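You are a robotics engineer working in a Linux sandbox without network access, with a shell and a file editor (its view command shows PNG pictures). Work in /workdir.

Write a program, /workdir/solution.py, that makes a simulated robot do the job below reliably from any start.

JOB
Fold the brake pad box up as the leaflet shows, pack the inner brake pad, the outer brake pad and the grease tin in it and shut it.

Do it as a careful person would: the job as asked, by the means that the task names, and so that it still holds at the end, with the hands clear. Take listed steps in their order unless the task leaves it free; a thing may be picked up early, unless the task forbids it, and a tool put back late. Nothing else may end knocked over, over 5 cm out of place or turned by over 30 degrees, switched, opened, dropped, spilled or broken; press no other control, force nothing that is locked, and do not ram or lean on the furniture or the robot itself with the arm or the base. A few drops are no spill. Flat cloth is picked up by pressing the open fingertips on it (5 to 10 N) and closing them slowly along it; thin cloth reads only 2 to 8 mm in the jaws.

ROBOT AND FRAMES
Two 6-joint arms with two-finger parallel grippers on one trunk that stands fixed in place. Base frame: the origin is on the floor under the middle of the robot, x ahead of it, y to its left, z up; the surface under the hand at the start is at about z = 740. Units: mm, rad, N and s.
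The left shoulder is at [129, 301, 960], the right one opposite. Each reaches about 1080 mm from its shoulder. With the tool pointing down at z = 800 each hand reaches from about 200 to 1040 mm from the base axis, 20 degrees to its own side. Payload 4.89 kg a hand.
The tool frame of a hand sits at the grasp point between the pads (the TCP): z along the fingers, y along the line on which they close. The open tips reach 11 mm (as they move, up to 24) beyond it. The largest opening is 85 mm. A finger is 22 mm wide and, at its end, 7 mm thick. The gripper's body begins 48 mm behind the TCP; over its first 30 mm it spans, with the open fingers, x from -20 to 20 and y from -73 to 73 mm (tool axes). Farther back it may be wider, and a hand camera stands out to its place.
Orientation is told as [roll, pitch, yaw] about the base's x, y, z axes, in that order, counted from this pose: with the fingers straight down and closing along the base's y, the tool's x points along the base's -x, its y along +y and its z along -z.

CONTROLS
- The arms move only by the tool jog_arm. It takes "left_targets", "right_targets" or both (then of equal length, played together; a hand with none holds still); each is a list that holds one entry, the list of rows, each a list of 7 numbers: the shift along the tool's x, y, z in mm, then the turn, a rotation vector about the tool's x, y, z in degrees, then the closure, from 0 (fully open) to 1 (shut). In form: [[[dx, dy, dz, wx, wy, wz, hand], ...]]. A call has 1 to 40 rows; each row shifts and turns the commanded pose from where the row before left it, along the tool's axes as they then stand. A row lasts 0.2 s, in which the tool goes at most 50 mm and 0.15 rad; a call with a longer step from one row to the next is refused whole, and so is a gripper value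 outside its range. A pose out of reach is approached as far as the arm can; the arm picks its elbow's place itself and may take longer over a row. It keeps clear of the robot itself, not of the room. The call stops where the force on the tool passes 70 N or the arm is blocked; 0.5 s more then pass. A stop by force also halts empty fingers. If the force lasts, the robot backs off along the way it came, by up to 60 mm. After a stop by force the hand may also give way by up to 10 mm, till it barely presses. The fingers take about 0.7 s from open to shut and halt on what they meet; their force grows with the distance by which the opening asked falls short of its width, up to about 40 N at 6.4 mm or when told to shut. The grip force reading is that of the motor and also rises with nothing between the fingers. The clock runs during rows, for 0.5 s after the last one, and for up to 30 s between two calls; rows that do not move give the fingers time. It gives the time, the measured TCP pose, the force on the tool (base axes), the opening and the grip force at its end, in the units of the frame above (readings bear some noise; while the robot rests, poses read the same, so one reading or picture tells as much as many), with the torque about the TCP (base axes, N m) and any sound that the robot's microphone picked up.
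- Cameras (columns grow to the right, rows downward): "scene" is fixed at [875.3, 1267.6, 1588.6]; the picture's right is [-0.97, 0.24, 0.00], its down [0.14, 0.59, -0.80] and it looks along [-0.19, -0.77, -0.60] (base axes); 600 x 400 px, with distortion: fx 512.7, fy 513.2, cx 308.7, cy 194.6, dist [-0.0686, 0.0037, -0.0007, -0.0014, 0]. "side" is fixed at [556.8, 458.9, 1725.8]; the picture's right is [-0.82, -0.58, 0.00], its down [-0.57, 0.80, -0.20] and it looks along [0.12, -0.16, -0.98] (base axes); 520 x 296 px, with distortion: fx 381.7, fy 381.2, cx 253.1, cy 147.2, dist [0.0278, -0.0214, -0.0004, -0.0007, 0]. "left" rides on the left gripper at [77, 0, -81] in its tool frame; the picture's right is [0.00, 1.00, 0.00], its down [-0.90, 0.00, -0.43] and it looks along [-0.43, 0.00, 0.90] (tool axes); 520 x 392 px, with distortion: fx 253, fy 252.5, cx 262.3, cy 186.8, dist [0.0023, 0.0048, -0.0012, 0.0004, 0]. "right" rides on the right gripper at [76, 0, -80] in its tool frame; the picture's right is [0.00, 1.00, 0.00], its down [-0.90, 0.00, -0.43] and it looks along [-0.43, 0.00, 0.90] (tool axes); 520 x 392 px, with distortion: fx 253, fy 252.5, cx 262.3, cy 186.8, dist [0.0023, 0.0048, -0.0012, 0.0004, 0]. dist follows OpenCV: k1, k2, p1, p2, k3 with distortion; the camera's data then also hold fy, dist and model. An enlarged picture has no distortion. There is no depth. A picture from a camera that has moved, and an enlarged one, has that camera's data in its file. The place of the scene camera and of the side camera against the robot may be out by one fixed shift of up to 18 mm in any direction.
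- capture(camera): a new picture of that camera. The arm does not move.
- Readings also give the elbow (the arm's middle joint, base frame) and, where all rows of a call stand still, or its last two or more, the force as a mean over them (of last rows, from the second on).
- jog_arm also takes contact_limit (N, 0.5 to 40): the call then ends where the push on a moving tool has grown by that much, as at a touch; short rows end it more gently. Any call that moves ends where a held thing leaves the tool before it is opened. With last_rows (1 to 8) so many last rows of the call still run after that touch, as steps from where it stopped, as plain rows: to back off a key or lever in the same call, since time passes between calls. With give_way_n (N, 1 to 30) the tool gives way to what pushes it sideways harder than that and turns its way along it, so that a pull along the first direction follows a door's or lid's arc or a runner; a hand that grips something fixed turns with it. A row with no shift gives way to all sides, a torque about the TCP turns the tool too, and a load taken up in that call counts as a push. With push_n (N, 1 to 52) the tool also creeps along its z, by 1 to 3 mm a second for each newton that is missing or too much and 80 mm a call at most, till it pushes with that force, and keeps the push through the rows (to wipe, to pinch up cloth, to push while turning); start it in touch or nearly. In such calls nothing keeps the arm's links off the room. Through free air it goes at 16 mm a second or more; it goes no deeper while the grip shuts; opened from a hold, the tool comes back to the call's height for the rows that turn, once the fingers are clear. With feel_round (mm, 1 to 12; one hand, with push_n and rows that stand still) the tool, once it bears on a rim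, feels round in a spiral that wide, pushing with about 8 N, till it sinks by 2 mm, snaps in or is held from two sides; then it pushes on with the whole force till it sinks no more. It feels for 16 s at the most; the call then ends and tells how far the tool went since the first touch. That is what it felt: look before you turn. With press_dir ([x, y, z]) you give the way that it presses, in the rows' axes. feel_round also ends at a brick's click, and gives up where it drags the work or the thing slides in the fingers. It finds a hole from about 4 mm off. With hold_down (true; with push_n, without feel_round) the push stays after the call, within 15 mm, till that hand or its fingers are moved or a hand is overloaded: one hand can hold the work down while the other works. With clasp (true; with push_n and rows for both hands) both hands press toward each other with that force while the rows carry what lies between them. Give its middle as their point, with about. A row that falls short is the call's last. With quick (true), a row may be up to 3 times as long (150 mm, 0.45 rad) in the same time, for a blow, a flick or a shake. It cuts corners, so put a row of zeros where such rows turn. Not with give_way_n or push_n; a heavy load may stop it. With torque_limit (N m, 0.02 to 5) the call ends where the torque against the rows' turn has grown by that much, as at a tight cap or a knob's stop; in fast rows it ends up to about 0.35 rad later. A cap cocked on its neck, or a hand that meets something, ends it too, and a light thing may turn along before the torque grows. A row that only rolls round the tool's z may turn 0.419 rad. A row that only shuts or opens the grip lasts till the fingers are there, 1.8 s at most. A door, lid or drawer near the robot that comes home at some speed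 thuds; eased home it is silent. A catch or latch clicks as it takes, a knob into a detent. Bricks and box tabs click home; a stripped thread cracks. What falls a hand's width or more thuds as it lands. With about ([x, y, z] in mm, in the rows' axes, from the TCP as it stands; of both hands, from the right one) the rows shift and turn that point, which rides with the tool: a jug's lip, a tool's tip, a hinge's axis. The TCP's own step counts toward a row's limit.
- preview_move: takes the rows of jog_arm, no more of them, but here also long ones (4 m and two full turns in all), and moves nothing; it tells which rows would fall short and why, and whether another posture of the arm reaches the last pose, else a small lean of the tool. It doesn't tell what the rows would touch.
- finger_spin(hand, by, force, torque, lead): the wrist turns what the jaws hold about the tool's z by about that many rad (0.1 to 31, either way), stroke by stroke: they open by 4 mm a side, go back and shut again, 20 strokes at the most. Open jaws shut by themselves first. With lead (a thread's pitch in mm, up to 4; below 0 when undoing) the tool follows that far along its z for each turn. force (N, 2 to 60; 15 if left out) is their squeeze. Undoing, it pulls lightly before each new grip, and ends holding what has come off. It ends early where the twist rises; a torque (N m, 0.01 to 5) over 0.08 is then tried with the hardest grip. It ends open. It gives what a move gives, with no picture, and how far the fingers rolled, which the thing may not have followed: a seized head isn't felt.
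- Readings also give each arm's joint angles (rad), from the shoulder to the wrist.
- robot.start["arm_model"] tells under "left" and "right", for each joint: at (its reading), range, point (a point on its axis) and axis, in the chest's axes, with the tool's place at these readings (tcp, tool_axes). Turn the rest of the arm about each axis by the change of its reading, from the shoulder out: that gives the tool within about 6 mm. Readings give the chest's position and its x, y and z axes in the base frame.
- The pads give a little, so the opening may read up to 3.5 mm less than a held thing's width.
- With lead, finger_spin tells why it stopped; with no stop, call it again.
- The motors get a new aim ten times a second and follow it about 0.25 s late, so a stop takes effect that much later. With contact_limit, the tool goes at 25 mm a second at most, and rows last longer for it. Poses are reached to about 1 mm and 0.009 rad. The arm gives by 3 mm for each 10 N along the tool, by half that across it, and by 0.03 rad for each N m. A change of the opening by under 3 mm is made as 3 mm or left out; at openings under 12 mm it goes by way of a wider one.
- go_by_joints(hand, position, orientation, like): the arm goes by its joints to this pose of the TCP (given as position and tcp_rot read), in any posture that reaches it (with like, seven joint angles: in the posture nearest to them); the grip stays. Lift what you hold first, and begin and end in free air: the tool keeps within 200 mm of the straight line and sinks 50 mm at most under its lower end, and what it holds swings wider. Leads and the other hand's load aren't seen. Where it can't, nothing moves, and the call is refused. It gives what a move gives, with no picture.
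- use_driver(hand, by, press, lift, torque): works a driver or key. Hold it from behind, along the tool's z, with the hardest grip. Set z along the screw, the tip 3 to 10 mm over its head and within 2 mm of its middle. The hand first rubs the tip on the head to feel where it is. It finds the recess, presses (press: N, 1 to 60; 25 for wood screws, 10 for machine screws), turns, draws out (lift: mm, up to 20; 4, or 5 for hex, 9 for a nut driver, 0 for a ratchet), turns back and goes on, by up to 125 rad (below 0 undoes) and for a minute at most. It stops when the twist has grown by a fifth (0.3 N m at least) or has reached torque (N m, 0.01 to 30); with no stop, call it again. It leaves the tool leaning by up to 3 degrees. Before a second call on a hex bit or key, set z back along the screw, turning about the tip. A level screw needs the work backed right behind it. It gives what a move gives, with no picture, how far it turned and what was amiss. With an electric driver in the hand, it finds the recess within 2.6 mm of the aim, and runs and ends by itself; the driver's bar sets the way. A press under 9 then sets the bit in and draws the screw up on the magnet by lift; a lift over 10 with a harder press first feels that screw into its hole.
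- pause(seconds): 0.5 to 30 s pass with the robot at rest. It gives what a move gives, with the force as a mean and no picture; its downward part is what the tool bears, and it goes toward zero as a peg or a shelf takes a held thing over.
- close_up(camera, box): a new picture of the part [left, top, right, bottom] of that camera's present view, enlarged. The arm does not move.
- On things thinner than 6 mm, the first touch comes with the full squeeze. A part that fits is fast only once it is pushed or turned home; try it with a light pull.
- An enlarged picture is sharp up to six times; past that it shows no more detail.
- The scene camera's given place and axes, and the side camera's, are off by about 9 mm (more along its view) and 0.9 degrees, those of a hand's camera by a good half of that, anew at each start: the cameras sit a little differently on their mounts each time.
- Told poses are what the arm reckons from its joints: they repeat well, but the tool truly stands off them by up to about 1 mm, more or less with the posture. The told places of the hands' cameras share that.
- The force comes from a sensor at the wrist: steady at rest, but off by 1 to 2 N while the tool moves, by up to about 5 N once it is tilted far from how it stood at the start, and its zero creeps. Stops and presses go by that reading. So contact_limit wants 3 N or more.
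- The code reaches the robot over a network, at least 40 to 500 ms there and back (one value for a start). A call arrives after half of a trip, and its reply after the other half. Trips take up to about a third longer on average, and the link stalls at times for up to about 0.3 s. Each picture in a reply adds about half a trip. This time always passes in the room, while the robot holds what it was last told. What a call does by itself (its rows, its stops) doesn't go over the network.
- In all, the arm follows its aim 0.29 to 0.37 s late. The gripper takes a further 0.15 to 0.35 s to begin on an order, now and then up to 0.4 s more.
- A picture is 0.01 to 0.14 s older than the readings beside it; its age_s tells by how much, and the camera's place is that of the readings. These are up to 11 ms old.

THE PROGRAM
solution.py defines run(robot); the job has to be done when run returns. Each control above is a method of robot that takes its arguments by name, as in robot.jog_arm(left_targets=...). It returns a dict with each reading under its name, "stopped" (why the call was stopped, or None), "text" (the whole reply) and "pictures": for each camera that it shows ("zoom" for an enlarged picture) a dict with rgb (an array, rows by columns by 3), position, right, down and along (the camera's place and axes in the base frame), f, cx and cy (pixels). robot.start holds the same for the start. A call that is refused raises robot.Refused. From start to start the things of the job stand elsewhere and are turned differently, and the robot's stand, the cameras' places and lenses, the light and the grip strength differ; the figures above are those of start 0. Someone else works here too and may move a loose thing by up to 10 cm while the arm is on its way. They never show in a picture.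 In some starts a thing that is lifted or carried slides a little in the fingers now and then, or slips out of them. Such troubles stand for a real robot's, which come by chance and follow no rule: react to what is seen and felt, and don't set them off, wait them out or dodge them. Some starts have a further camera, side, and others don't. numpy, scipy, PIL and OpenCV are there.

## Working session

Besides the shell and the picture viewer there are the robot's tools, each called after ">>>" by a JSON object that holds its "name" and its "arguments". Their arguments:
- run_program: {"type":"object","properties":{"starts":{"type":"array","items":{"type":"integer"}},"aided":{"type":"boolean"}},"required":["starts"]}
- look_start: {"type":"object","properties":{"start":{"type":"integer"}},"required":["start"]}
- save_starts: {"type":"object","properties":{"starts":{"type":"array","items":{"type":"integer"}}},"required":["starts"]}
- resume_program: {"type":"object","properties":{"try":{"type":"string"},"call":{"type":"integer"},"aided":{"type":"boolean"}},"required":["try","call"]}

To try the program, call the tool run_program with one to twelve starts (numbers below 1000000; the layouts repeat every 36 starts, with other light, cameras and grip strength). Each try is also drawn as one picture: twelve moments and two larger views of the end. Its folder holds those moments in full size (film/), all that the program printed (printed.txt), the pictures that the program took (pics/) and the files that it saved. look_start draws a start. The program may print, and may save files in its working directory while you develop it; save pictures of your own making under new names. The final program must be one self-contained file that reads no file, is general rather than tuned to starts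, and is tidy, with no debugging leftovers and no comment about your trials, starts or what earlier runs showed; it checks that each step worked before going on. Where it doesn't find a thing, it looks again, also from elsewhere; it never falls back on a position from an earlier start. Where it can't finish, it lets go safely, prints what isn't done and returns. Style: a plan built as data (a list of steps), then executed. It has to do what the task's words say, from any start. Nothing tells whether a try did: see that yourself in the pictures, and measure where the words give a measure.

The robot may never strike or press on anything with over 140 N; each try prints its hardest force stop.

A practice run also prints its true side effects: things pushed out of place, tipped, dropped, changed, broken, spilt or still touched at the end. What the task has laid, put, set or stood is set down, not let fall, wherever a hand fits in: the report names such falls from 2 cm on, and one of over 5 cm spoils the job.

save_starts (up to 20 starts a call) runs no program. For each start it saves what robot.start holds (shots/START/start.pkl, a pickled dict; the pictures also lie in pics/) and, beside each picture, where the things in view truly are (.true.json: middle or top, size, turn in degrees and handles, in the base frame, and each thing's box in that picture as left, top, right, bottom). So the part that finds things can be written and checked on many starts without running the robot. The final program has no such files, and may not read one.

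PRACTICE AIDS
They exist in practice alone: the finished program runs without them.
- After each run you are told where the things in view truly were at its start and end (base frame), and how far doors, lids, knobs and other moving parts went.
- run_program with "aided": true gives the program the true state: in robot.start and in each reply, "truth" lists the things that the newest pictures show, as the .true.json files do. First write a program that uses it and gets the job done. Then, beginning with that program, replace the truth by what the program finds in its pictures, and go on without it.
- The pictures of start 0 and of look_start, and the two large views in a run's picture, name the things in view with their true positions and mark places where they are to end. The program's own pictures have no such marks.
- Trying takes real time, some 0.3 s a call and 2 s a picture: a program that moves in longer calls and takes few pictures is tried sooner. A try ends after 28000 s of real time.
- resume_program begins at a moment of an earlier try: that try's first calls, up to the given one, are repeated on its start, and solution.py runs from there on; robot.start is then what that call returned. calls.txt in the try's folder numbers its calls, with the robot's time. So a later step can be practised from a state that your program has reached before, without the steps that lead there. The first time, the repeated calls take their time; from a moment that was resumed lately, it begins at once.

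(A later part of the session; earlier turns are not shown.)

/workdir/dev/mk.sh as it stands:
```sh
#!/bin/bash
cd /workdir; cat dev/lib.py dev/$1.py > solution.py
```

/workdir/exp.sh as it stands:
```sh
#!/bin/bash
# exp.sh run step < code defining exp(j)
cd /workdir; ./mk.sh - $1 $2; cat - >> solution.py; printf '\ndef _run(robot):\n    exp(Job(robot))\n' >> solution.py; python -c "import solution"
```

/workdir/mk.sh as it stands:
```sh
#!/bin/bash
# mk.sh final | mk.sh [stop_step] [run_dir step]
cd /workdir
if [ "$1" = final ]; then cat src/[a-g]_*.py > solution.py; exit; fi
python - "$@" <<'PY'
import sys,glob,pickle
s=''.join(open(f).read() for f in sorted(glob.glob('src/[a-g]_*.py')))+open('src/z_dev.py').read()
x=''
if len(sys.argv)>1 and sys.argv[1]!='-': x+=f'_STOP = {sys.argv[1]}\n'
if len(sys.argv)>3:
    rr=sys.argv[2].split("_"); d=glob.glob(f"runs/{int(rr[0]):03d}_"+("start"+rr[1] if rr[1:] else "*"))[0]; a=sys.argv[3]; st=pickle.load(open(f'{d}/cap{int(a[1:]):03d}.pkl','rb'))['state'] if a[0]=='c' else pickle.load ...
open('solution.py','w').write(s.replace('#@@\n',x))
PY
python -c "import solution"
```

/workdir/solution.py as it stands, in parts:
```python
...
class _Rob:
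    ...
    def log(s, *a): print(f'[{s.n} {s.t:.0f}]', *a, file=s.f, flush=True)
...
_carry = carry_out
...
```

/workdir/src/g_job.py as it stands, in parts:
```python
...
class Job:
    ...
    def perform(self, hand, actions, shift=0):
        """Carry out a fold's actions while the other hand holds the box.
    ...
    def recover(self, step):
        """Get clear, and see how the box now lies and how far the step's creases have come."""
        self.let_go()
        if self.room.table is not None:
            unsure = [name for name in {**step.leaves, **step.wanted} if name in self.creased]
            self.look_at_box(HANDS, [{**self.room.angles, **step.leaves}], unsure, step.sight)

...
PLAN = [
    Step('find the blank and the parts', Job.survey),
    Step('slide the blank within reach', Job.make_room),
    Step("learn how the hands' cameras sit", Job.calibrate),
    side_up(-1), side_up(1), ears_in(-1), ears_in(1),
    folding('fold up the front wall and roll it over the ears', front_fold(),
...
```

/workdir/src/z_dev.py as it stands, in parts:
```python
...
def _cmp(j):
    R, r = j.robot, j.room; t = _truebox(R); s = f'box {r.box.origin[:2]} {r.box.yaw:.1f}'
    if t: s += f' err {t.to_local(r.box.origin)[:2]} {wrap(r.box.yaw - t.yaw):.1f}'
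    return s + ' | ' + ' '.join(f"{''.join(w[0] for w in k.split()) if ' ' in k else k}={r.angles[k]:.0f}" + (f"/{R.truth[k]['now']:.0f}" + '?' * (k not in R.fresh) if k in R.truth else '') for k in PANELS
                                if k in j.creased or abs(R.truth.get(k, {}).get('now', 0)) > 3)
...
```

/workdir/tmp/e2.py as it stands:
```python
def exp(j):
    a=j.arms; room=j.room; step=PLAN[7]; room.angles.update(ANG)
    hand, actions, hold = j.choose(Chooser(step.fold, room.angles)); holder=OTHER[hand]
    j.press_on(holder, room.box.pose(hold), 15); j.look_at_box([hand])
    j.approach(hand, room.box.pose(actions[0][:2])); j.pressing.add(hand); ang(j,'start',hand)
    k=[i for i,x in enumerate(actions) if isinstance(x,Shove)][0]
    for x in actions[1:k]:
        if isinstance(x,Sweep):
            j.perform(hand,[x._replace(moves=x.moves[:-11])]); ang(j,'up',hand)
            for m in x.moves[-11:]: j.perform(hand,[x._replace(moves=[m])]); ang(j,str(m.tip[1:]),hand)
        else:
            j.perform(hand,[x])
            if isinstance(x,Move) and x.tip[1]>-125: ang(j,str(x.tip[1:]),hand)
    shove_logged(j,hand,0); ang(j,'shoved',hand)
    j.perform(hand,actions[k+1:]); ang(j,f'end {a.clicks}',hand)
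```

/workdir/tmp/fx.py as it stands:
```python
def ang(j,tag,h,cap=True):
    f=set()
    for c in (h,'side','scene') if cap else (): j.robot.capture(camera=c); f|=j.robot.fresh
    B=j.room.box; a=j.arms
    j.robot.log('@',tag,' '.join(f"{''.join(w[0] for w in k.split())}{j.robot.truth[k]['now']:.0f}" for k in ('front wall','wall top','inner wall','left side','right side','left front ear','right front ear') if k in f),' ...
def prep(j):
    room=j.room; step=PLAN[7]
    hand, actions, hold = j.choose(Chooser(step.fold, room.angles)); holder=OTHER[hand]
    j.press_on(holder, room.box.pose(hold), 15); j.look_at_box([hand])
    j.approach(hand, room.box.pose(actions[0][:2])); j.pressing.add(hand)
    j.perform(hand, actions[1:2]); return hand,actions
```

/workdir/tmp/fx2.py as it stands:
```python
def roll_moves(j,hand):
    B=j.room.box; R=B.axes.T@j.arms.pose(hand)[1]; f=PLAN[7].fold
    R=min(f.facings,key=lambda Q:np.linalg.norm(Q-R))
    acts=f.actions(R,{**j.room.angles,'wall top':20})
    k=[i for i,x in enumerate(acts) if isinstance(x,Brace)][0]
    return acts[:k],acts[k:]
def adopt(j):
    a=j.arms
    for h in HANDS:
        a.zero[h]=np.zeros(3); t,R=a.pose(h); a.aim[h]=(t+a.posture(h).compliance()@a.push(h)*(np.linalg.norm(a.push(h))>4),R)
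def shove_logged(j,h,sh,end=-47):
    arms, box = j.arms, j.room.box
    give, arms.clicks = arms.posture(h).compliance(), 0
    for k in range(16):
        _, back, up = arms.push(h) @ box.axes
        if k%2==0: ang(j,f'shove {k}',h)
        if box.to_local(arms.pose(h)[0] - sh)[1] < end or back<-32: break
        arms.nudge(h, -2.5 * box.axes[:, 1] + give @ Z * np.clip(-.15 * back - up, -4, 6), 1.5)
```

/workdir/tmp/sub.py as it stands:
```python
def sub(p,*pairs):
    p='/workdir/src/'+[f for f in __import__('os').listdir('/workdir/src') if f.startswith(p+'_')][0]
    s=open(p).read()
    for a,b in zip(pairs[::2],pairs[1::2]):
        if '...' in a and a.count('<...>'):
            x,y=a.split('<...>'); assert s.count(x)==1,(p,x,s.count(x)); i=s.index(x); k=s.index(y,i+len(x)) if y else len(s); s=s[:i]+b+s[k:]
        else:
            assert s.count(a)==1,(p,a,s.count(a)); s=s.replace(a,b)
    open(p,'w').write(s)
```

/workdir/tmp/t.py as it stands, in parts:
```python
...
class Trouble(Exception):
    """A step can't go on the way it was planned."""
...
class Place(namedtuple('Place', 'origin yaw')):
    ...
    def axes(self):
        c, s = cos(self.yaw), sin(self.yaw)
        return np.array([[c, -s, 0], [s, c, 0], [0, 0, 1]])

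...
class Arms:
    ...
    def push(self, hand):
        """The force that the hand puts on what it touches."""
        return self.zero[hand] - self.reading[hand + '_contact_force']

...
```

>>> {"name": "resume_program", "arguments": {"try": "085_start46", "call": 269, "aided": true}}

```text
start 46: the program ran to its end; ended at 826 s after 101 calls; force stops 0; side effects: pad box is still touched; pad box front is still touched; picture: runs/099_start46/film.png
truly, at the start (base frame, mm): brake pad box middle [724.0, -54.0, 741.0], turned 91.0 degrees; inner brake pad middle [916.0, -284.0, 749.0], turned -2.0 degrees; brake pad box inside top [722.0, -54.0, 743.0], turned 91.0 degrees; outer brake pad middle [705.0, -301.0, 749.0], turned -43.0 degrees; grease tin middle [577.0, -296.0, 749.0], turned 173.0 degrees; brake pad box right lid wing middle [532.0, 45.0, 741.0], turned to 0.0 degrees (shut 90.0, open 0.0); brake pad box right back ear middle [626.0, 56.0, 741.0], turned to 0.0 degrees (shut 90.0, open 0.0); brake pad box lid middle [537.0, -59.0, 741.0], turned to 0.0 degrees (shut 90.0, open 0.0); brake pad box right side middle [721.0, 59.0, 741.0], turned to 0.0 degrees (shut 90.0, open 0.0); brake pad box back wall middle [628.0, -56.0, 741.0], turned to -0.0 degrees (shut 90.0, open 0.0); brake pad box lid flap middle [451.0, -61.0, 741.0], turned to 0.0 degrees (shut 90.0, open 0.0); brake pad box left lid wing middle [537.0, -162.0, 741.0], turned to 0.0 degrees (shut 90.0, open 0.0); box leaflet middle [727.0, -484.0, 873.0], turned 180.0 degrees; brake pad box left back ear middle [631.0, -169.0, 741.0], turned to 0.0 degrees (shut 90.0, open 0.0); brake pad box right front ear middle [819.0, 61.0, 741.0], turned to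 -0.0 degrees (shut 90.0, open 0.0); brake pad box front wall middle [819.0, -52.0, 741.0], turned to -0.0 degrees (shut 90.0, open 0.0)
truly, at the end (base frame, mm): brake pad box middle [628.0, -73.0, 741.0], turned 104.0 degrees; inner brake pad middle [916.0, -284.0, 749.0], turned -2.0 degrees; brake pad box inside top [627.0, -73.0, 743.0], turned 104.0 degrees; outer brake pad middle [705.0, -301.0, 749.0], turned -43.0 degrees; grease tin middle [416.0, -346.0, 749.0], turned 173.0 degrees; brake pad box front wall middle [721.0, -49.0, 742.0], turned to 2.2 degrees (shut 90.0, open 0.0); brake pad box left back ear middle [575.0, -155.0, 762.0], turned to 88.2 degrees (shut 90.0, open 0.0); brake pad box wall top middle [745.0, -43.0, 745.0], turned to 23.3 degrees (shut 90.0, open 0.0); brake pad box inner wall middle [751.0, -42.0, 767.0], turned to 56.7 degrees (shut 90.0, open 0.0); brake pad box right front ear middle [682.0, 7.0, 762.0], turned to 87.3 degrees (shut 90.0, open 0.0); brake pad box left front ear middle [714.0, -117.0, 762.0], turned to 86.3 degrees (shut 90.0, open 0.0); brake pad box back wall middle [535.0, -96.0, 741.0], turned to 0.3 degrees (shut 90.0, open 0.0); brake pad box left side middle [651.0, -161.0, 763.0], turned to 91.7 degrees (shut 90.0, open 0.0); brake pad box right back ear middle [542.0, -26.0, 762.0], turned to 86.7 degrees (shut 90.0, open 0.0); brake pad box right side middle [606.0, 15.0, 763.0], turned to 91.5 degrees (shut 90.0, open 0.0); brake pad box lid middle [448.0, -118.0, 742.0], turned to -0.3 degrees (shut 90.0, open 0.0)
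truly, parts that move: brake pad box right lid wing turns from 90 (shut) to 0 (open) degrees: 0 at the start, 0 to 0 on the way, 0 at the end; brake pad box right back ear turns from 90 (shut) to 0 (open) degrees: 0 at the start, 0 to 86.8 on the way, 86.7 at the end; brake pad box lid turns from 90 (shut) to 0 (open) degrees: 0 at the start, -0.3 to 0 on the way, -0.3 at the end; brake pad box right side turns from 90 (shut) to 0 (open) degrees: 0 at the start, 0 to 92 on the way, 91.5 at the end; brake pad box back wall turns from 90 (shut) to 0 (open) degrees: -0 at the start, -0 to 0.3 on the way, 0.3 at the end; brake pad box lid flap turns from 90 (shut) to 0 (open) degrees: 0 at the start, 0 to 0.1 on the way, 0.1 at the end; brake pad box left lid wing turns from 90 (shut) to 0 (open) degrees: 0 at the start, 0 to 0.1 on the way, 0.1 at the end; brake pad box left back ear turns from 90 (shut) to 0 (open) degrees: 0 at the start, 0 to 88.4 on the way, 88.2 at the end
Traceback (most recent call last):
  File "solution.py", line 2165, in run
    try: _run(R)
         ~~~~^^^
  File "solution.py", line 2216, in _run
    exp(Job(robot))
    ~~~^^^^^^^^^^^^
  File "solution.py", line 2212, in exp
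    j.perform(hand,actions[k+1:]); ang(j,f'end {a.clicks}',hand)
    ~~~~~~~~~^^^^^^^^^^^^^^^^^^^^
  File "solution.py", line 1776, in perform
    raise Trouble("the fold doesn't go home")
<run_path>.Trouble: the fold doesn't go home
```

```bash
cd /workdir; grep '@\|TROUBLE' runs/099_start46/log.txt | cut -c1-170
```

```text
[282 742] @ start fw49 wt3 iw57 ls91 rs92 lfe88 rfe88 tip [-149.4   30.4] F [ 0.1 -0.3]
[288 750] @ up fw89 wt4 iw57 ls91 rs92 lfe90 rfe90 tip [-86.9  39.5] F [3.  1.4]
[292 752] @ [-85.3  38.2] fw89 wt4 iw57 ls91 rs92 lfe90 rfe90 tip [-85.2  38.6] F [ 2.6 -0.8]
[296 754] @ [-85.3  49.2] fw84 wt4 iw57 ls91 rs92 lfe89 rfe89 tip [-84.9  50. ] F [ 2.1 -1.1]
[300 756] @ [-76.3  51.2] fw90 wt5 iw57 ls91 rs92 lfe90 rfe90 tip [-75.8  51.8] F [ 2.8 -1.4]
[304 758] @ [-67.3  51.7] fw91 wt8 iw57 ls91 rs92 lfe90 rfe90 tip [-69.3  53.9] F [ 6.2 -4.2]
[308 760] @ [-57.3  49.7] fw92 wt14 iw61 ls90 rs91 lfe113 rfe113 tip [-63.4  55.2] F [14.1 -8.9]
[312 762] @ [-51.   44.5] fw92 wt26 iw61 ls90 rs91 lfe117 rfe117 tip [-59.7  54.6] F [ 20.  -15.2]
[316 764] @ [-45.4  39. ] fw80 wt45 iw87 ls92 rs92 lfe91 rfe92 tip [-53.8  51.1] F [ 19. -20.]
[320 766] @ [-40.1  31.5] fw82 wt40 iw96 ls92 rs92 lfe89 rfe89 tip [-38.9  34.1] F [-0.5 -5.3]
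[324 769] @ [-35.  22.] fw84 wt40 iw101 ls92 rs92 lfe89 rfe89 tip [-33.3  23.1] F [-0.1 -1.6]
[328 771] @ [-32.  14.] fw82 wt37 iw98 ls92 rs92 lfe89 rfe89 tip [-30.5  14.9] F [-2.1 -1.8]
[332 773] @ [-32.    4.5] fw53 wt24 iw57 ls92 rs92 lfe88 rfe88 tip [-31.6   4.4] F [-0.2 -0.3]
[337 776] @ shove 0 fw53 wt24 iw57 ls92 rs92 lfe88 rfe88 tip [-31.4   4.5] F [-0.1 -0.3]
[342 779] @ shove 2 fw53 wt24 iw57 ls92 rs92 lfe88 rfe88 tip [-36.    4.3] F [-0.   0.2]
[347 782] @ shove 4 fw53 wt24 iw57 ls92 rs92 lfe88 rfe88 tip [-41.1   4.4] F [ 0.1 -0.2]
[352 785] @ shove 6 fw53 wt24 iw57 ls92 rs92 lfe88 rfe88 tip [-45.8   4.6] F [-0.   0.2]
[356 786] @ shoved fw53 wt24 iw57 ls92 rs92 lfe88 rfe88 tip [-48.4   4.2] F [0.3 0.4]
[370 826] TROUBLE the fold doesn't go home ['_run_code', '<module>', 'run', '_run', 'exp', 'perform']
```

```bash
cd /workdir; cat > tmp/e3.py <<'E'
def exp(j):
    step=PLAN[7]
    j.recover(step); j.robot.log('@ rec', _cmp(j))
    j.robot.log('@ out', _carry(j, step), _cmp(j))
E
cat tmp/e3.py | ./exp.sh 85_46 c269
```

```text
runs/085_start46 call 269
```

>>> {"name": "resume_program", "arguments": {"try": "085_start46", "call": 269, "aided": true}}

```text
start 46: the program ran to its end; ended at 1180 s after 177 calls; force stops 0; side effects: pad box is still touched; pad box inner is still touched; picture: runs/100_start46/film.png
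truly, at the start (base frame, mm): brake pad box middle [724.0, -54.0, 741.0], turned 91.0 degrees; inner brake pad middle [916.0, -284.0, 749.0], turned -2.0 degrees; brake pad box inside top [722.0, -54.0, 743.0], turned 91.0 degrees; outer brake pad middle [705.0, -301.0, 749.0], turned -43.0 degrees; grease tin middle [577.0, -296.0, 749.0], turned 173.0 degrees; brake pad box right lid wing middle [532.0, 45.0, 741.0], turned to 0.0 degrees (shut 90.0, open 0.0); brake pad box right back ear middle [626.0, 56.0, 741.0], turned to 0.0 degrees (shut 90.0, open 0.0); brake pad box lid middle [537.0, -59.0, 741.0], turned to 0.0 degrees (shut 90.0, open 0.0); brake pad box right side middle [721.0, 59.0, 741.0], turned to 0.0 degrees (shut 90.0, open 0.0); brake pad box back wall middle [628.0, -56.0, 741.0], turned to -0.0 degrees (shut 90.0, open 0.0); brake pad box lid flap middle [451.0, -61.0, 741.0], turned to 0.0 degrees (shut 90.0, open 0.0); brake pad box left lid wing middle [537.0, -162.0, 741.0], turned to 0.0 degrees (shut 90.0, open 0.0); box leaflet middle [727.0, -484.0, 873.0], turned 180.0 degrees; brake pad box left back ear middle [631.0, -169.0, 741.0], turned to 0.0 degrees (shut 90.0, open 0.0); brake pad box right front ear middle [819.0, 61.0, 741.0], turned to -0.0 degrees (shut 90.0, open 0.0); brake pad box front wall middle [819.0, -52.0, 741.0], turned to -0.0 degrees (shut 90.0, open 0.0)
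truly, at the end (base frame, mm): brake pad box middle [594.0, -82.0, 741.0], turned 104.0 degrees; inner brake pad middle [916.0, -284.0, 749.0], turned -2.0 degrees; brake pad box inside top [592.0, -82.0, 743.0], turned 104.0 degrees; outer brake pad middle [705.0, -301.0, 749.0], turned -43.0 degrees; grease tin middle [416.0, -346.0, 749.0], turned 173.0 degrees; brake pad box inner wall middle [638.0, -70.0, 788.0], turned to 43.9 degrees (shut 90.0, open 0.0); brake pad box wall top middle [661.0, -64.0, 787.0], turned to 47.2 degrees (shut 90.0, open 0.0); brake pad box front wall middle [665.0, -64.0, 763.0], turned to 92.5 degrees (shut 90.0, open 0.0); brake pad box left back ear middle [542.0, -168.0, 766.0], turned to 88.0 degrees (shut 90.0, open 0.0); brake pad box back wall middle [501.0, -106.0, 742.0], turned to 0.1 degrees (shut 90.0, open 0.0); brake pad box left side middle [618.0, -173.0, 763.0], turned to 81.9 degrees (shut 90.0, open 0.0); brake pad box right front ear middle [636.0, 1.0, 766.0], turned to 109.5 degrees (shut 90.0, open 0.0); brake pad box left front ear middle [668.0, -135.0, 766.0], turned to 116.3 degrees (shut 90.0, open 0.0); brake pad box right back ear middle [507.0, -32.0, 766.0], turned to 86.4 degrees (shut 90.0, open 0.0); brake pad box right side middle [570.0, 10.0, 763.0], turned to 82.1 degrees (shut 90.0, open 0.0); brake pad box lid middle [414.0, -128.0, 742.0], turned to -0.1 degrees (shut 90.0, open 0.0)
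truly, parts that move: brake pad box right lid wing turns from 90 (shut) to 0 (open) degrees: 0 at the start, 0 to 0.2 on the way, 0.1 at the end; brake pad box right back ear turns from 90 (shut) to 0 (open) degrees: 0 at the start, 0 to 86.7 on the way, 86.4 at the end; brake pad box lid turns from 90 (shut) to 0 (open) degrees: 0 at the start, -0.2 to 0 on the way, -0.1 at the end; brake pad box right side turns from 90 (shut) to 0 (open) degrees: 0 at the start, 0 to 91.8 on the way, 82.1 at the end; brake pad box back wall turns from 90 (shut) to 0 (open) degrees: -0 at the start, -0 to 0.3 on the way, 0.1 at the end; brake pad box lid flap turns from 90 (shut) to 0 (open) degrees: 0 at the start, 0 to 0.1 on the way, 0.1 at the end; brake pad box left lid wing turns from 90 (shut) to 0 (open) degrees: 0 at the start, 0 to 0.1 on the way, 0.1 at the end; brake pad box left back ear turns from 90 (shut) to 0 (open) degrees: 0 at the start, 0 to 88.3 on the way, 88 at the end
fold up the front wall and roll it over the ears: the inner wall has slipped from the finger
fold up the front wall and roll it over the ears: the inner wall has slipped from the finger
fold up the front wall and roll it over the ears: stopped in row 13 (left hand): the force on the tool changed by as much as was asked; the commanded pose now lies on the row's line, as far along as the tool got
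fold up the front wall and roll it over the ears: stopped in row 15 (right hand): the force on the tool changed by as much as was asked; the commanded pose now lies on the row's line, as far along as the tool got
fold up the front wall and roll it over the ears: stopped in row 17 (left hand): the force on the tool changed by as much as was asked; the commanded pose now lies on the row's line, as far along as the tool got
fold up the front wall and roll it over the ears: stopped in row 12 (left hand): the force on the tool changed by as much as was asked; the commanded pose now lies on the row's line, as far along as the tool got
fold up the front wall and roll it over the ears: stopped in row 13 (left hand): the force on the tool changed by as much as was asked; the commanded pose now lies on the row's line, as far along as the tool got
fold up the front wall and roll it over the ears: stopped in row 13 (left hand): the force on the tool changed by as much as was asked; the commanded pose now lies on the row's line, as far along as the tool got
```

```bash
cd /workdir; grep '@\|TROUBLE\|see \|SOUND' runs/100_start46/log.txt | cut -c1-220
```

```text
[271 720] see share 0.98 moved 1.9 box [630.6 -71.1] 104.1 err [0.9 0.2] 0.1 | fw=49/49 wt=4/3 iw=56/57 ls=94/91 lfe=91/88 lbe=90/88 rs=94 rfe=89 rbe=88/87
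[271 720] @ rec box [630.6 -71.1] 104.1 err [0.9 0.2] 0.1 | fw=49/49 wt=4/3 iw=56/57 ls=94/91 lfe=91/88 lbe=90/88 rs=94 rfe=89 rbe=88/87
[278 735] see share 0.99 moved 1.7 box [630.4 -72.7] 104.2 err [-0.6  0.7] 0.2 | fw=49/49 wt=4/3 iw=56/57 ls=94/91 lfe=91/88 lbe=90/88 rs=94/92 rfe=89/88 rbe=88/87
[294 771] TROUBLE the inner wall has slipped from the finger ['exp', 'carry_out', '<lambda>', 'crease', 'perform', 'shove']
[299 784] see share 0.96 moved 1.2 box [629.5 -73.4] 104.1 err [-1.3  0.8] 0.1 | fw=63/52? wt=5/24? iw=57/57 ls=94/92 lfe=91/88 lbe=90/88 rs=94/92 rfe=89/88? rbe=88/87
[308 804] see share 0.97 moved 0.4 box [629.2 -73.6] 104.1 err [-1.4  1.1] 0.1 | fw=63/52 wt=5/24 iw=57/57 ls=94/92 lfe=91/88 lbe=90/88 rs=94/92 rfe=89/88 rbe=88/87
[323 844] TROUBLE the inner wall has slipped from the finger ['exp', 'carry_out', '<lambda>', 'crease', 'perform', 'shove']
[328 856] see share 0.97 moved 0.8 box [628.7 -73.3] 104.2 err [-0.2  0.4] 0.2 | fw=58/52? wt=14/26? iw=56/57 ls=94/92 lfe=91/88 lbe=90/88 rs=94/92 rfe=89/88? rbe=88/87
[336 875] see share 0.99 moved 0.5 box [629.1 -73.5] 104.2 err [-0.5  0. ] 0.2 | fw=58/52 wt=14/26 iw=56/57 ls=94/90 lfe=91/87 lbe=90/88 rs=94/92 rfe=89/88 rbe=88/87
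[344 899] TROUBLE stopped in row 13 (left hand): the force on the tool changed by as muc ['<lambda>', 'crease', 'perform', 'go', 'play']
[349 911] see share 0.99 moved 1.6 box [628.9 -72.2] 104.3 err [ 0.8 -0.1] 0.3 | fw=57/53? wt=15/26? iw=56/57 ls=94/79 lfe=91/86? lbe=90/88 rs=94/91 rfe=89/88 rbe=88/87
[357 931] see share 0.87 moved 0.5 box [629.3 -72.3] 104.3 err [ 0.6 -0.4] 0.3 | fw=57/53 wt=15/26 iw=56/57 ls=94/79 lfe=91/86 lbe=90/88 rs=94/80 rfe=89/88 rbe=88/87
[364 954] TROUBLE stopped in row 15 (right hand): the force on the tool changed by as mu ['<lambda>', 'crease', 'perform', 'go', 'play']
[369 964] see share 0.88 moved 26.8 box [604.2 -80.4] 104.0 err [-1.4  0.2] 0.0 | fw=64/60 wt=20/30 iw=57/50 ls=94/77 lfe=91/90 lbe=90/88 rs=94/77 rfe=89/90 rbe=88/87
[377 982] see share 0.94 moved 0.9 box [603.6 -80.1] 104.2 err [-1.   0.6] 0.2 | fw=64/60 wt=20/30 iw=57/50 ls=94/77 lfe=91/90 lbe=90/88 rs=94/77 rfe=89/90 rbe=88/87
[385 1011] TROUBLE stopped in row 17 (left hand): the force on the tool changed by as muc ['<lambda>', 'crease', 'perform', 'go', 'play']
[390 1021] see share 0.99 moved 8.3 box [595.8 -82.1] 104.3 err [-1.1  0.5] 0.3 | fw=67/62? wt=23/36? iw=60/50 ls=94/77 lfe=91/94 lbe=90/88 rs=94/77 rfe=89/94? rbe=88/86
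[398 1039] see share 0.92 moved 0.4 box [595.8 -81.8] 104.2 err [-0.7  0.4] 0.2 | fw=67/62 wt=23/36 iw=60/50 ls=94/77 lfe=91/94 lbe=90/88 rs=94/77 rfe=89/94 rbe=88/86
[406 1067] TROUBLE stopped in row 12 (left hand): the force on the tool changed by as muc ['<lambda>', 'crease', 'perform', 'go', 'play']
[411 1078] see share 0.99 moved 0.5 box [595.5 -82. ] 104.3 err [-0.9  0.7] 0.3 | fw=67/62? wt=25/36? iw=61/53 ls=94/80 lfe=91/94 lbe=90/88 rs=94/80 rfe=89/94? rbe=88/86
[419 1096] see share 0.98 moved 0.4 box [595.3 -81.8] 104.3 err [-0.6  0.9] 0.3 | fw=67/62 wt=25/36 iw=61/53 ls=94/80 lfe=91/94 lbe=90/88 rs=94/80 rfe=89/94 rbe=88/86
[426 1123] TROUBLE stopped in row 13 (left hand): the force on the tool changed by as muc ['<lambda>', 'crease', 'perform', 'go', 'play']
[431 1134] see share 0.98 moved 1.4 box [594.1 -82.4] 104.4 err [-0.4 -0. ] 0.4 | fw=67/62? wt=25/36? iw=61/51 ls=94/82 lfe=91/94 lbe=90/88 rs=94/82 rfe=89/94? rbe=88/86
[439 1152] see share 0.97 moved 0.4 box [593.8 -82.2] 104.5 err [-0.2  0.2] 0.5 | fw=67/62 wt=25/36 iw=61/51 ls=94/82 lfe=91/94 lbe=90/88 rs=94/82 rfe=89/94 rbe=88/86
[446 1180] TROUBLE stopped in row 13 (left hand): the force on the tool changed by as muc ['<lambda>', 'crease', 'perform', 'go', 'play']
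[446 1180] @ out stopped in row 13 (left hand): the force on the tool changed by as much as was asked; the commanded pose now lies on the row's line, as far along as the tool got box [593.8 -82.2] 104.5 err [-0.2  0.2] 0
```

```bash
cd /workdir; for f in runs/0[4-9]*/log.txt; do awk -v F=$f '/===== 7/{p=1} /===== 8/{p=0} p&&/TROUBLE/{t=$0; n++} p&&t&&/see share/{print F, substr(t,1,60), "|", $1, $2, substr($0,index($0,"|"),50); t=""}' $f; done 2>/dev/null | cut -c1-190 | tail -40
```

```text
runs/062_start2/log.txt [216 607] TROUBLE the fold doesn't go home ['run', 'carry_ou | [221 622] | fw=63/41? wt=53/54? iw=3/38 ls=92/90 lfe=90/88 l
runs/062_start2/log.txt [247 702] TROUBLE the fold doesn't go home ['run', 'carry_ou | [252 717] | fw=17/19? wt=53/51? iw=36/36 ls=92/90 lfe=90/88 
runs/062_start2/log.txt [277 794] TROUBLE the fold doesn't go home ['run', 'carry_ou | [282 810] | fw=17/18? wt=55/56? iw=43/39 ls=92/90 lfe=90/88 
runs/062_start2/log.txt [308 892] TROUBLE the fold doesn't go home ['run', 'carry_ou | [313 906] | fw=14/17? wt=55/56? iw=44/39 ls=92/90 lfe=90/88 
runs/062_start2/log.txt [340 990] TROUBLE the fold doesn't go home ['run', 'carry_ou | [345 1006] | fw=14/16? wt=54/56? iw=44/39 ls=92/90 lfe=90/87 
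runs/062_start3/log.txt [192 527] TROUBLE the fold doesn't go home ['run', 'carry_ou | [197 539] | fw=67/38 wt=33/51 iw=1/40 ls=96/91 lfe=89/87 lbe
runs/062_start3/log.txt [223 618] TROUBLE the fold doesn't go home ['run', 'carry_ou | [228 630] | fw=37/31 wt=50/53 iw=12/42 ls=96/90 lfe=89/86 lb
runs/062_start3/log.txt [256 709] TROUBLE the fold doesn't go home ['run', 'carry_ou | [261 722] | fw=27/29 wt=73/55 iw=27/43 ls=96/90 lfe=89/86 lb
runs/062_start3/log.txt [287 801] TROUBLE the fold doesn't go home ['run', 'carry_ou | [292 815] | fw=23/27? wt=74/54? iw=27/43 ls=96/90 lfe=89/86 
runs/062_start3/log.txt [320 894] TROUBLE the fold doesn't go home ['run', 'carry_ou | [325 908] | fw=24/27 wt=79/56 iw=22/44 ls=96/90 lfe=89/86 lb
runs/065_start2/log.txt [241 680] TROUBLE the inner wall has slipped from the finger | [246 693] | fw=48/51? wt=54/39? iw=38/54 ls=92/92 lfe=90/88 
runs/065_start2/log.txt [267 755] TROUBLE the inner wall has slipped from the finger | [272 768] | fw=49/49? wt=55/50? iw=41/54 ls=92/92 lfe=90/88 
runs/065_start2/log.txt [293 832] TROUBLE the inner wall has slipped from the finger | [298 846] | fw=48/48? wt=55/50? iw=43/54 ls=92/92 lfe=90/88 
runs/065_start2/log.txt [319 907] TROUBLE the inner wall has slipped from the finger | [324 920] | fw=49/49? wt=56/50? iw=44/54 ls=92/92 lfe=90/88 
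runs/065_start2/log.txt [347 984] TROUBLE the inner wall has slipped from the finger | [352 998] | fw=47/47? wt=54/50? iw=44/54 ls=92/92 lfe=90/88 
runs/085_start46/log.txt [238 632] TROUBLE the inner wall has slipped from the finger | [243 647] | fw=1/0 wt=4/0? iw=31/36? ls=94/92 lfe=91/86 lbe=
runs/085_start46/log.txt [264 703] TROUBLE the inner wall has slipped from the finger | [269 718] | fw=49/49 wt=3/3 iw=56/57 ls=94/91 lfe=91/88 lbe=
runs/085_start46/log.txt [284 760] TROUBLE stopped in row 20 (left hand): the force o | [289 771] | fw=44/53? wt=14/14 iw=70/57 ls=94/80 lfe=91/86? 
runs/085_start46/log.txt [311 825] TROUBLE the inner wall has slipped from the finger | [316 839] | fw=95/96 wt=89/23 iw=90/43 ls=94/14 lfe=91/58? l
runs/085_start46/log.txt [328 864] TROUBLE the box isn't seen where it should be ['do | [330 866] | fw=95/95 wt=89/23 iw=90/44 ls=94/14 lfe=91/57 lb
runs/085_start46/log.txt [354 932] TROUBLE the box isn't seen where it should be ['ca | [356 936] | fw=97/98? wt=88/23 iw=90/43 ls=94/16? lfe=91/54?
runs/085_start46/log.txt [367 957] TROUBLE the box isn't seen where it should be ['do | [369 960] | fw=97/97 wt=88/23 iw=90/43 ls=94/16 lfe=91/53 lb
runs/085_start46/log.txt [393 1024] TROUBLE the box isn't seen where it should be ['c | [395 1028] | fw=97/98? wt=88/23 iw=90/43 ls=94/16? lfe=91/54?
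runs/085_start46/log.txt [406 1048] TROUBLE the box isn't seen where it should be ['d | [408 1052] | fw=97/97 wt=88/23 iw=90/43 ls=94/16 lfe=91/53 lb
runs/085_start46/log.txt [431 1118] TROUBLE the box isn't seen where it should be ['c | [433 1121] | fw=97/98? wt=87/23 iw=90/43 ls=94/16? lfe=91/53?
runs/085_start46/log.txt [444 1142] TROUBLE the box isn't seen where it should be ['d | [446 1145] | fw=97/97 wt=87/23 iw=90/43 ls=94/16 lfe=91/52 lb
runs/085_start68/log.txt [279 770] TROUBLE the inner wall has slipped from the finger | [284 790] | fw=-1/-0? wt=25/-0? iw=2/35? ls=94/92 lfe=91/89 
runs/085_start68/log.txt [307 858] TROUBLE the inner wall has slipped from the finger | [312 879] | fw=43/48? wt=27/6? iw=41/56 ls=94/92 lfe=91/89? 
runs/085_start68/log.txt [328 924] TROUBLE stopped in row 19 (left hand): the force o | [333 934] | fw=45/53 wt=29/8 iw=42/52 ls=94/78 lfe=91/89? lb
runs/085_start68/log.txt [348 974] TROUBLE stopped in row 19 (left hand): the force o | [353 992] | fw=49/54? wt=31/13? iw=44/56 ls=94/80 lfe=91/89?
runs/085_start68/log.txt [368 1037] TROUBLE stopped in row 18 (left hand): the force  | [373 1054] | fw=44/54? wt=33/13 iw=48/56 ls=94/80 lfe=91/89? 
runs/085_start68/log.txt [388 1098] TROUBLE stopped in row 18 (left hand): the force  | [393 1110] | fw=51/54 wt=31/13 iw=41/55 ls=94/80 lfe=91/89 lb
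runs/085_start68/log.txt [408 1149] TROUBLE stopped in row 4 (right hand): the force  | [413 1161] | fw=50/54? wt=33/13? iw=41/56 ls=94/80 lfe=91/89 
runs/091_start82/log.txt [239 611] TROUBLE the fold doesn't go home ['carry_out', 'ca | [244 625] | fw=95/22? wt=-1/34? iw=-1/70 ls=93/90 lfe=88/86 
runs/091_start82/log.txt [257 664] TROUBLE stopped in row 38 (left hand): the force o | [262 675] | fw=76/49? wt=1/35? iw=40/68 ls=93/89 lfe=88/86 l
runs/091_start82/log.txt [327 820] TROUBLE stopped in row 13 (right hand): the force  | [332 830] | fw=39/58 wt=87/35 iw=113/51 ls=93/77 lfe=88/88 l
runs/091_start82/log.txt [341 849] TROUBLE the box isn't seen where it should be ['do | [343 852] | fw=39/58 wt=87/35 iw=113/51 ls=93/77 lfe=88/88 l
runs/091_start82/log.txt [351 879] TROUBLE stopped in row 12 (left hand): the force o | [356 889] | fw=39/58? wt=82/35? iw=136/55 ls=93/80 lfe=88/88
runs/091_start82/log.txt [372 935] TROUBLE stopped in row 13 (left hand): the force o | [377 947] | fw=41/58 wt=85/35 iw=137/55 ls=93/82 lfe=88/88 l
runs/091_start82/log.txt [390 986] TROUBLE stopped in row 12 (left hand): the force o | [395 999] | fw=41/58 wt=85/35 iw=138/55 ls=93/83 lfe=88/88 l
```

```bash
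cd /workdir; ls runs/065_start2/cap2*.pkl | head -20 | tr '\n' ' '; (cat tmp/fx.py tmp/fx2.py tmp/e2.py; echo "ANG={'front wall':51,'wall top':39,'inner wall':54}") | ./exp.sh 65_2 c246
```

```text
runs/065_start2/cap228.pkl runs/065_start2/cap246.pkl runs/065_start2/cap254.pkl runs/065_start2/cap272.pkl runs/065_start2/cap280.pkl runs/065_start2/cap298.pkl runs/065_start2 call 246
```

>>> {"name": "resume_program", "arguments": {"try": "065_start2", "call": 246, "aided": true}}

```text
start 2: the program ran to its end; ended at 821 s after 102 calls; force stops 0; side effects: pad box is still touched; picture: runs/101_start2/film.png
truly, at the start (base frame, mm): brake pad box middle [721.0, 379.0, 741.0], turned 106.0 degrees; inner brake pad middle [1062.0, 389.0, 749.0], turned -43.0 degrees; brake pad box inside top [720.0, 378.0, 743.0], turned 106.0 degrees; outer brake pad middle [833.0, 136.0, 749.0], turned 174.0 degrees; grease tin middle [697.0, 88.0, 749.0], turned -129.0 degrees; brake pad box right lid wing middle [511.0, 425.0, 741.0], turned to 0.0 degrees (shut 90.0, open 0.0); brake pad box right back ear middle [598.0, 461.0, 741.0], turned to 0.0 degrees (shut 90.0, open 0.0); brake pad box lid middle [542.0, 327.0, 741.0], turned to -0.0 degrees (shut 90.0, open 0.0); brake pad box back wall middle [629.0, 352.0, 741.0], turned to -0.0 degrees (shut 90.0, open 0.0); brake pad box right side middle [690.0, 488.0, 741.0], turned to 0.0 degrees (shut 90.0, open 0.0); brake pad box lid flap middle [460.0, 303.0, 741.0], turned to 0.0 degrees (shut 90.0, open 0.0); brake pad box left lid wing middle [569.0, 227.0, 741.0], turned to 0.0 degrees (shut 90.0, open 0.0); brake pad box left back ear middle [662.0, 244.0, 741.0], turned to 0.0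 degrees (shut 90.0, open 0.0); brake pad box right front ear middle [784.0, 515.0, 741.0], turned to -0.0 degrees (shut 90.0, open 0.0); brake pad box left side middle [753.0, 270.0, 741.0], turned to 0.0 degrees (shut 90.0, open 0.0); brake pad box front wall middle [813.0, 406.0, 741.0], turned to -0.0 degrees (shut 90.0, open 0.0)
truly, at the end (base frame, mm): brake pad box middle [660.0, 154.0, 741.0], turned 102.0 degrees; inner brake pad middle [1062.0, 389.0, 749.0], turned -43.0 degrees; brake pad box inside top [658.0, 154.0, 743.0], turned 102.0 degrees; outer brake pad middle [684.0, -87.0, 749.0], turned 173.0 degrees; grease tin middle [683.0, -180.0, 749.0], turned -129.0 degrees; brake pad box wall top middle [729.0, 169.0, 785.0], turned to 88.7 degrees (shut 90.0, open 0.0); brake pad box left back ear middle [604.0, 74.0, 762.0], turned to 88.5 degrees (shut 90.0, open 0.0); brake pad box left side middle [679.0, 65.0, 763.0], turned to 91.8 degrees (shut 90.0, open 0.0); brake pad box inner wall middle [725.0, 168.0, 764.0], turned to 90.3 degrees (shut 90.0, open 0.0); brake pad box front wall middle [732.0, 170.0, 763.0], turned to 89.3 degrees (shut 90.0, open 0.0); brake pad box back wall middle [566.0, 134.0, 741.0], turned to 0.3 degrees (shut 90.0, open 0.0); brake pad box right back ear middle [575.0, 204.0, 762.0], turned to 86.8 degrees (shut 90.0, open 0.0); brake pad box right side middle [641.0, 243.0, 763.0], turned to 91.8 degrees (shut 90.0, open 0.0); brake pad box lid middle [477.0, 115.0, 742.0], turned to -0.3 degrees (shut 90.0, open 0.0); brake pad box left lid wing middle [496.0, 14.0, 742.0], turned to 0.1 degrees (shut 90.0, open 0.0); brake pad box right lid wing middle [453.0, 216.0, 742.0], turned to 0.0 degrees (shut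 90.0, open 0.0)
truly, parts that move: brake pad box right lid wing turns from 90 (shut) to 0 (open) degrees: 0 at the start, 0 to 0.1 on the way, 0 at the end; brake pad box right back ear turns from 90 (shut) to 0 (open) degrees: 0 at the start, -78.9 to 155.7 on the way, 86.8 at the end; brake pad box lid turns from 90 (shut) to 0 (open) degrees: -0 at the start, -0.3 to -0 on the way, -0.3 at the end; brake pad box back wall turns from 90 (shut) to 0 (open) degrees: -0 at the start, -0 to 0.4 on the way, 0.3 at the end; brake pad box right side turns from 90 (shut) to 0 (open) degrees: 0 at the start, 0 to 161 on the way, 91.8 at the end; brake pad box lid flap turns from 90 (shut) to 0 (open) degrees: 0 at the start, 0 to 0 on the way, -0 at the end; brake pad box left lid wing turns from 90 (shut) to 0 (open) degrees: 0 at the start, 0 to 0.2 on the way, 0.1 at the end; brake pad box left back ear turns from 90 (shut) to 0 (open) degrees: 0 at the start, -78.9 to 158.5 on the way, 88.5 at the end
```

```bash
cd /workdir; grep '@\|TROUBLE\|see \|SOUND' runs/101_start2/log.txt | cut -c1-170
```

```text
[255 714] see share 0.99 moved 1.6 box [659.3 152.8] 102.4 err [-1.2 -0. ] -0.6 | fw=51/51 wt=39/39 iw=54/54 ls=92/92 lfe=90/88 lbe=93/89 rs=93/92 rfe=87/88 rbe=87/87
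[261 727] @ start fw51 wt39 iw54 ls92 rs92 lfe88 rfe88 tip [-149.8   30.2] F [-0.1 -0.4]
[267 736] @ up fw90 wt40 iw54 ls92 rs92 lfe90 rfe90 tip [-87.   39.8] F [2.5 0.6]
[271 739] @ [-85.3  38.2] fw89 wt40 iw54 ls92 rs92 lfe90 tip [-85.6  38.7] F [-0.  -0.7]
[275 742] @ [-85.3  49.2] fw68 wt45 iw54 ls92 rs92 lfe89 rfe89 tip [-85.   49.4] F [-0.7 -0.9]
[279 745] @ [-76.3  51.2] fw74 wt50 iw54 ls92 rs92 lfe89 rfe89 tip [-76.9  52. ] F [ 0.2 -2.6]
[283 748] @ [-67.3  51.7] fw85 wt51 iw54 ls92 rs92 lfe89 rfe89 tip [-67.7  52.9] F [ 0.4 -1.8]
[287 751] @ [-57.3  49.7] fw91 wt64 iw54 ls92 rs92 lfe90 tip [-59.8  52.6] F [ 5.  -5.8]
[291 754] @ [-51.   44.5] fw91 wt66 iw54 ls92 rs92 lfe90 tip [-58.   51.7] F [ 13.4 -12.9]
[295 757] @ [-45.4  39. ] fw78 wt58 iw70 ls92 rs92 lfe89 tip [-45.3  42.2] F [-0.8 -8.9]
[299 760] @ [-40.1  31.5] fw81 wt52 iw82 ls92 rs92 lfe89 tip [-39.5  35. ] F [-1.7 -7.5]
[303 763] @ [-35.  22.] fw84 wt59 iw82 ls92 rs92 lfe89 tip [-34.   22.5] F [-2.2 -1.6]
[307 766] @ [-32.  14.] fw84 wt62 iw80 ls92 rs92 lfe89 tip [-31.5  14.6] F [-1.4 -0.9]
[311 769] @ [-32.    4.5] fw84 wt61 iw80 ls92 rs92 lfe89 tip [-31.4   4.5] F [-1.5 -0.9]
[316 773] @ shove 0 fw84 wt61 iw80 ls92 rs92 lfe89 tip [-31.1   5. ] F [-2.2 -0.6]
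[321 777] @ shove 2 fw85 wt57 iw90 ls92 rs92 lfe89 tip [-34.1   3.4] F [-7.3  3.1]
[326 781] @ shove 4 fw88 wt59 iw99 ls92 rs92 lfe90 tip [-40.1   2.9] F [-3.9  1.4]
[331 785] @ shove 6 fw89 wt69 iw98 ls92 rs92 lfe90 tip [-45.7   2.9] F [-3.2  0.5]
[335 788] @ shoved fw89 wt73 iw99 ls92 rs92 lfe90 tip [-47.9   3. ] F [-2.8  0.7]
[338 803] SOUND heard: click, click
[348 820] @ end 2 fw89 wt89 iw90 ls92 rs92 lfe90 tip [-69.7  61.7] F [-0.5  0. ]
```

```bash
cd /workdir; cat tmp/shovestat.py; python tmp/shovestat.py 82 | tail -36; grep -B3 -A3 'SOUND' runs/101_start2/log.txt | cut -c1-170
```

```text
import glob,re,sys
import numpy as np
lo=int(sys.argv[1])
for d in sorted(glob.glob('runs/*_start*')):
    if int(d.split('/')[1][:3])<lo: continue
    try: L=open(d+'/log.txt').read().split('\n')
    except: continue
    on=False; rows=[]; yaw=''
    for l in L:
        if '=====' in l: on='===== 7 ' in l
        m=re.match(r'\[\d+ \d+\]\s+(left|right) (\d+) tip \[(.*?)\] aim \[(.*?)\] push \[(.*?)\] other \[(.*?)\]',l)
        if on and m: rows.append((m[1],int(m[2]),*[np.array(m[i].split(),float) for i in (3,4,5,6)]))
        if on and 'SOUND' in l: rows.append(('S',0))
        m=re.search(r'\] ([-\d.]+) err',l)
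        if on and m and not yaw: yaw=m[1]
    for i in range(1,len(rows)-1):
        if 80<=rows[i][1]<=85:
            h=rows[i][0]; s=''
            for r in rows[i:]:
                if r[0]=='S': s+=' *'
                if r[0]!=h: continue
                s+=f' {-r[2][1]:.0f}/{r[2][2]:.0f}:{-r[4][1]:.0f}'
                if r[1]>20 and r is not rows[i]: break
            print(d[6:].replace('_start','_'),h[0],yaw,s); break
82_0 l 107.4  32/5:3 34/4:6 36/4:6 38/3:8 38/3:12 40/3:15 41/3:19 46/4:14 48/4:15 * 56/13:31
82_26 l 96.2  32/6:3 33/5:6 35/4:6 38/3:6 38/3:9 39/3:14 40/3:20 44/4:15 47/4:15 50/5:15 * 55/13:30
82_27 l 111.8  32/6:3 33/5:5 36/4:6 38/3:5 39/3:11 40/3:12 41/3:19 44/4:16 48/4:16 50/5:15 56/8:26
82_3 r 338.3  33/6:3 34/6:5 37/6:5 40/4:5 40/4:12 40/4:17 44/5:15 46/5:15 48/5:15 51/6:13 * 56/8:30
82_31 l 106.6  31/6:3 32/6:5 34/5:6 36/4:7 38/3:9 40/3:11 40/3:16 43/4:16 46/5:16 49/5:15 * 56/9:25
82_33 l 172.4  33/6:3 34/5:5 36/5:6 38/3:6 40/3:9 40/3:16 43/4:16 46/4:14 48/4:14 50/4:15 * 56/10:27
82_35 r 307.8  32/6:3 35/4:5 37/3:6 39/3:9 39/3:16 42/3:15 44/3:14 47/4:14 49/4:14 * 56/11:35
82_8 l 182.9  31/5:3 33/4:5 36/4:5 39/4:6 39/4:11 39/4:18 43/5:16 45/5:14 48/5:13 * 55/10:31
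85_36 l 108.2  31/5:2 33/4:6 35/4:6 38/3:7 39/3:10 39/3:17 43/6:14 46/6:15 48/7:16 * 56/12:29
85_37 l 125.8  32/6:3 34/5:6 36/4:6 38/3:7 40/2:7 41/3:11 41/3:16 44/3:16 47/4:15 50/5:16 * 58/11:26
85_38 l 101.1  34/5:3 35/4:5 37/3:6 39/3:8 40/3:12 40/4:18 45/5:15 47/6:15 50/6:16 56/10:30
85_40 r 350.6  31/6:3 33/6:7 36/5:8 39/3:9 40/3:13 40/3:18 43/4:16 46/4:15 49/4:15 * 56/10:29
85_41 l 121.5  30/6:3 32/5:4 34/4:5 36/3:6 38/3:8 39/3:9 40/3:16 42/4:18 46/5:13 48/5:15 * 55/11:29
85_42 r 278.0  33/6:3 35/6:5 37/5:6 40/4:6 40/5:12 40/4:17 44/5:15 47/5:14 49/5:14 * 58/9:32
85_46 l 104.0  34/4:-0 35/4:-1 38/5:-1 40/5:-0 43/5:-0 45/5:-0 48/5:-0 47/85:-1 184/75:-0
85_47 l 94.2  31/6:2 32/4:5 35/4:6 37/3:6 38/3:11 39/3:14 40/3:19 44/4:15 47/5:15 50/6:14 * 55/11:26
85_48 r 290.7  32/6:4 34/6:6 35/5:7 39/4:5 40/4:14 40/4:18 44/5:15 45/5:16 48/5:15 * 56/11:33
85_59 l 104.3  31/5:3 32/5:5 34/4:6 37/3:6 39/3:6 40/2:11 40/2:17 43/4:16 46/4:14 48/4:16 * 56/9:23
85_62 l 94.9  32/4:3 34/4:5 36/3:7 39/3:6 39/3:11 40/3:19 43/4:15 46/5:16 49/4:14 * 56/10:28
85_68 l 106.4  33/6:0 35/6:0 38/6:0 41/6:0 43/6:0 46/6:0 48/6:0 48/85:0 183/76:0
91_104 l 105.3  32/6:3 33/4:6 36/4:7 38/3:7 40/3:7 40/4:12 41/4:18 46/6:15 48/7:16 50/7:17 * 57/11:23
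91_39 r 336.9  33/6:3 34/6:6 36/5:6 39/4:6 40/4:12 41/4:18 44/5:15 47/5:15 49/5:16 * 56/12:34
91_43 l 131.2  33/5:4 34/4:6 36/3:6 39/2:7 40/2:10 41/3:16 42/3:19 45/4:16 48/4:15 51/4:16 * 57/10:28
91_44 l 182.0  33/6:2 34/5:4 36/5:6 39/4:6 39/4:14 40/4:19 43/5:15 46/5:15 48/5:15 * 55/12:30
91_45 l 113.3  30/6:2 32/5:4 34/4:6 36/3:6 37/3:8 39/3:10 39/3:15 41/3:19 44/5:17 48/6:15 * 55/8:24
91_49 r 52.0  32/4:4 33/4:6 35/4:7 37/3:8 39/3:9 39/3:14 42/4:16 45/4:16 48/5:15 * 55/10:27
91_50 l 109.6  29/4:3 31/4:6 33/3:8 35/2:8 38/3:6 39/3:13 40/3:16 44/4:15 46/5:15 49/6:14 55/9:20
91_51 l 198.9  32/6:3 33/5:5 35/5:7 38/3:8 39/4:12 40/4:17 43/4:15 46/5:16 48/5:15 * 55/8:27
91_52 r 304.8  32/7:2 34/6:5 36/6:5 38/5:8 39/5:14 40/5:18 43/5:15 46/6:13 48/6:15 * 56/11:31
91_53 l 145.6  32/7:3 34/6:6 36/5:6 38/4:6 39/4:11 39/4:17 42/6:16 45/6:16 47/6:16 50/6:15 56/12:32
91_54 l 142.9  31/6:3 32/5:5 34/5:6 37/4:5 38/4:9 38/4:15 39/3:19 43/5:16 46/5:15 49/5:14 * 54/12:28
91_82 l 102.5  30/7:4 31/5:10 32/4:12 33/3:17 34/3:22 34/3:26 36/3:26 48/6:5 56/12:25
[332 788]      left 2 tip [  1.4 -47.9   3. ] aim [  0.2 -49.    3.1] push [ 0.1 -2.8  0.7] other [  0.    7.7 -47.6] w 0
[335 788] @ shoved fw89 wt73 iw99 ls92 rs92 lfe90 tip [-47.9   3. ] F [-2.8  0.7]
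[336 796]      left 29 tip [  0.6 -55.2  10.3] aim [  2.2 -62.9   6.2] push [  1.5 -25.5 -11.9] other [ -0.8  10.9 -46. ] w 0
[338 803] SOUND heard: click, click
[338 803]      left 27 tip [  0.1 -55.8   8.8] aim [  2.2 -62.8   6. ] push [  0.1 -22.1 -10.5] other [ -1.   12.1 -46. ] w 0
[340 807]      left 6 tip [ -0.8 -47.6   8.4] aim [ -0. -48.   9.] push [-0.2  0.4 -0.3] other [ -0.9  10.8 -47.1] w 0
[341 808]      right 4 tip [-33.6  26.5   5.2] aim [-33.8  28.1  -7.9] push [ -0.5  -4.9 -27.4] other [-0.3  0.4 -0.3] w 0
```

```bash
cd /workdir/tmp; python - <<'E'
from sub import sub
sub('g', """                for _ in range(3):
                    self.perform(hand, action.moves, shift)
                    if arms.clicks >= 2:
                        break
""", """                self.seat(hand, action.moves, shift)
""", """                if back > -4:
                    raise Trouble('the inner wall has slipped from the finger')
""", "", """        raise Trouble('the inner wall jams')
""", """        raise Trouble('the inner wall jams')

    def seat(self, hand, stroke, shift):
        for _ in range(3):
            self.perform(hand, stroke, shift)
            if -self.arms.push(hand) @ self.room.box.axes[:, 1] < 10:
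                raise Trouble('the inner wall has slipped from the finger')
            if self.arms.clicks >= 2:
                return
""")
E
cd ..; ./mk.sh; cat sm.sh
```

```text
#!/bin/bash
# sm.sh run: troubles and the last sighting of each start
for d in /workdir/runs/$(printf %03d $1)_*; do echo "== $(basename $d)"; grep -E "TROUBLE|why|Traceback|Error|REFUSED|END|SOUND.*(thud|crack)" $d/log.txt | sed 's/  */ /g; s/\[ /[/g' | cut -c1-${W:-200} | head -${N:-12}; grep "see share" $d/log.txt | tail -1 | sed 's/  */ /g' | cut -c1-260; done
```

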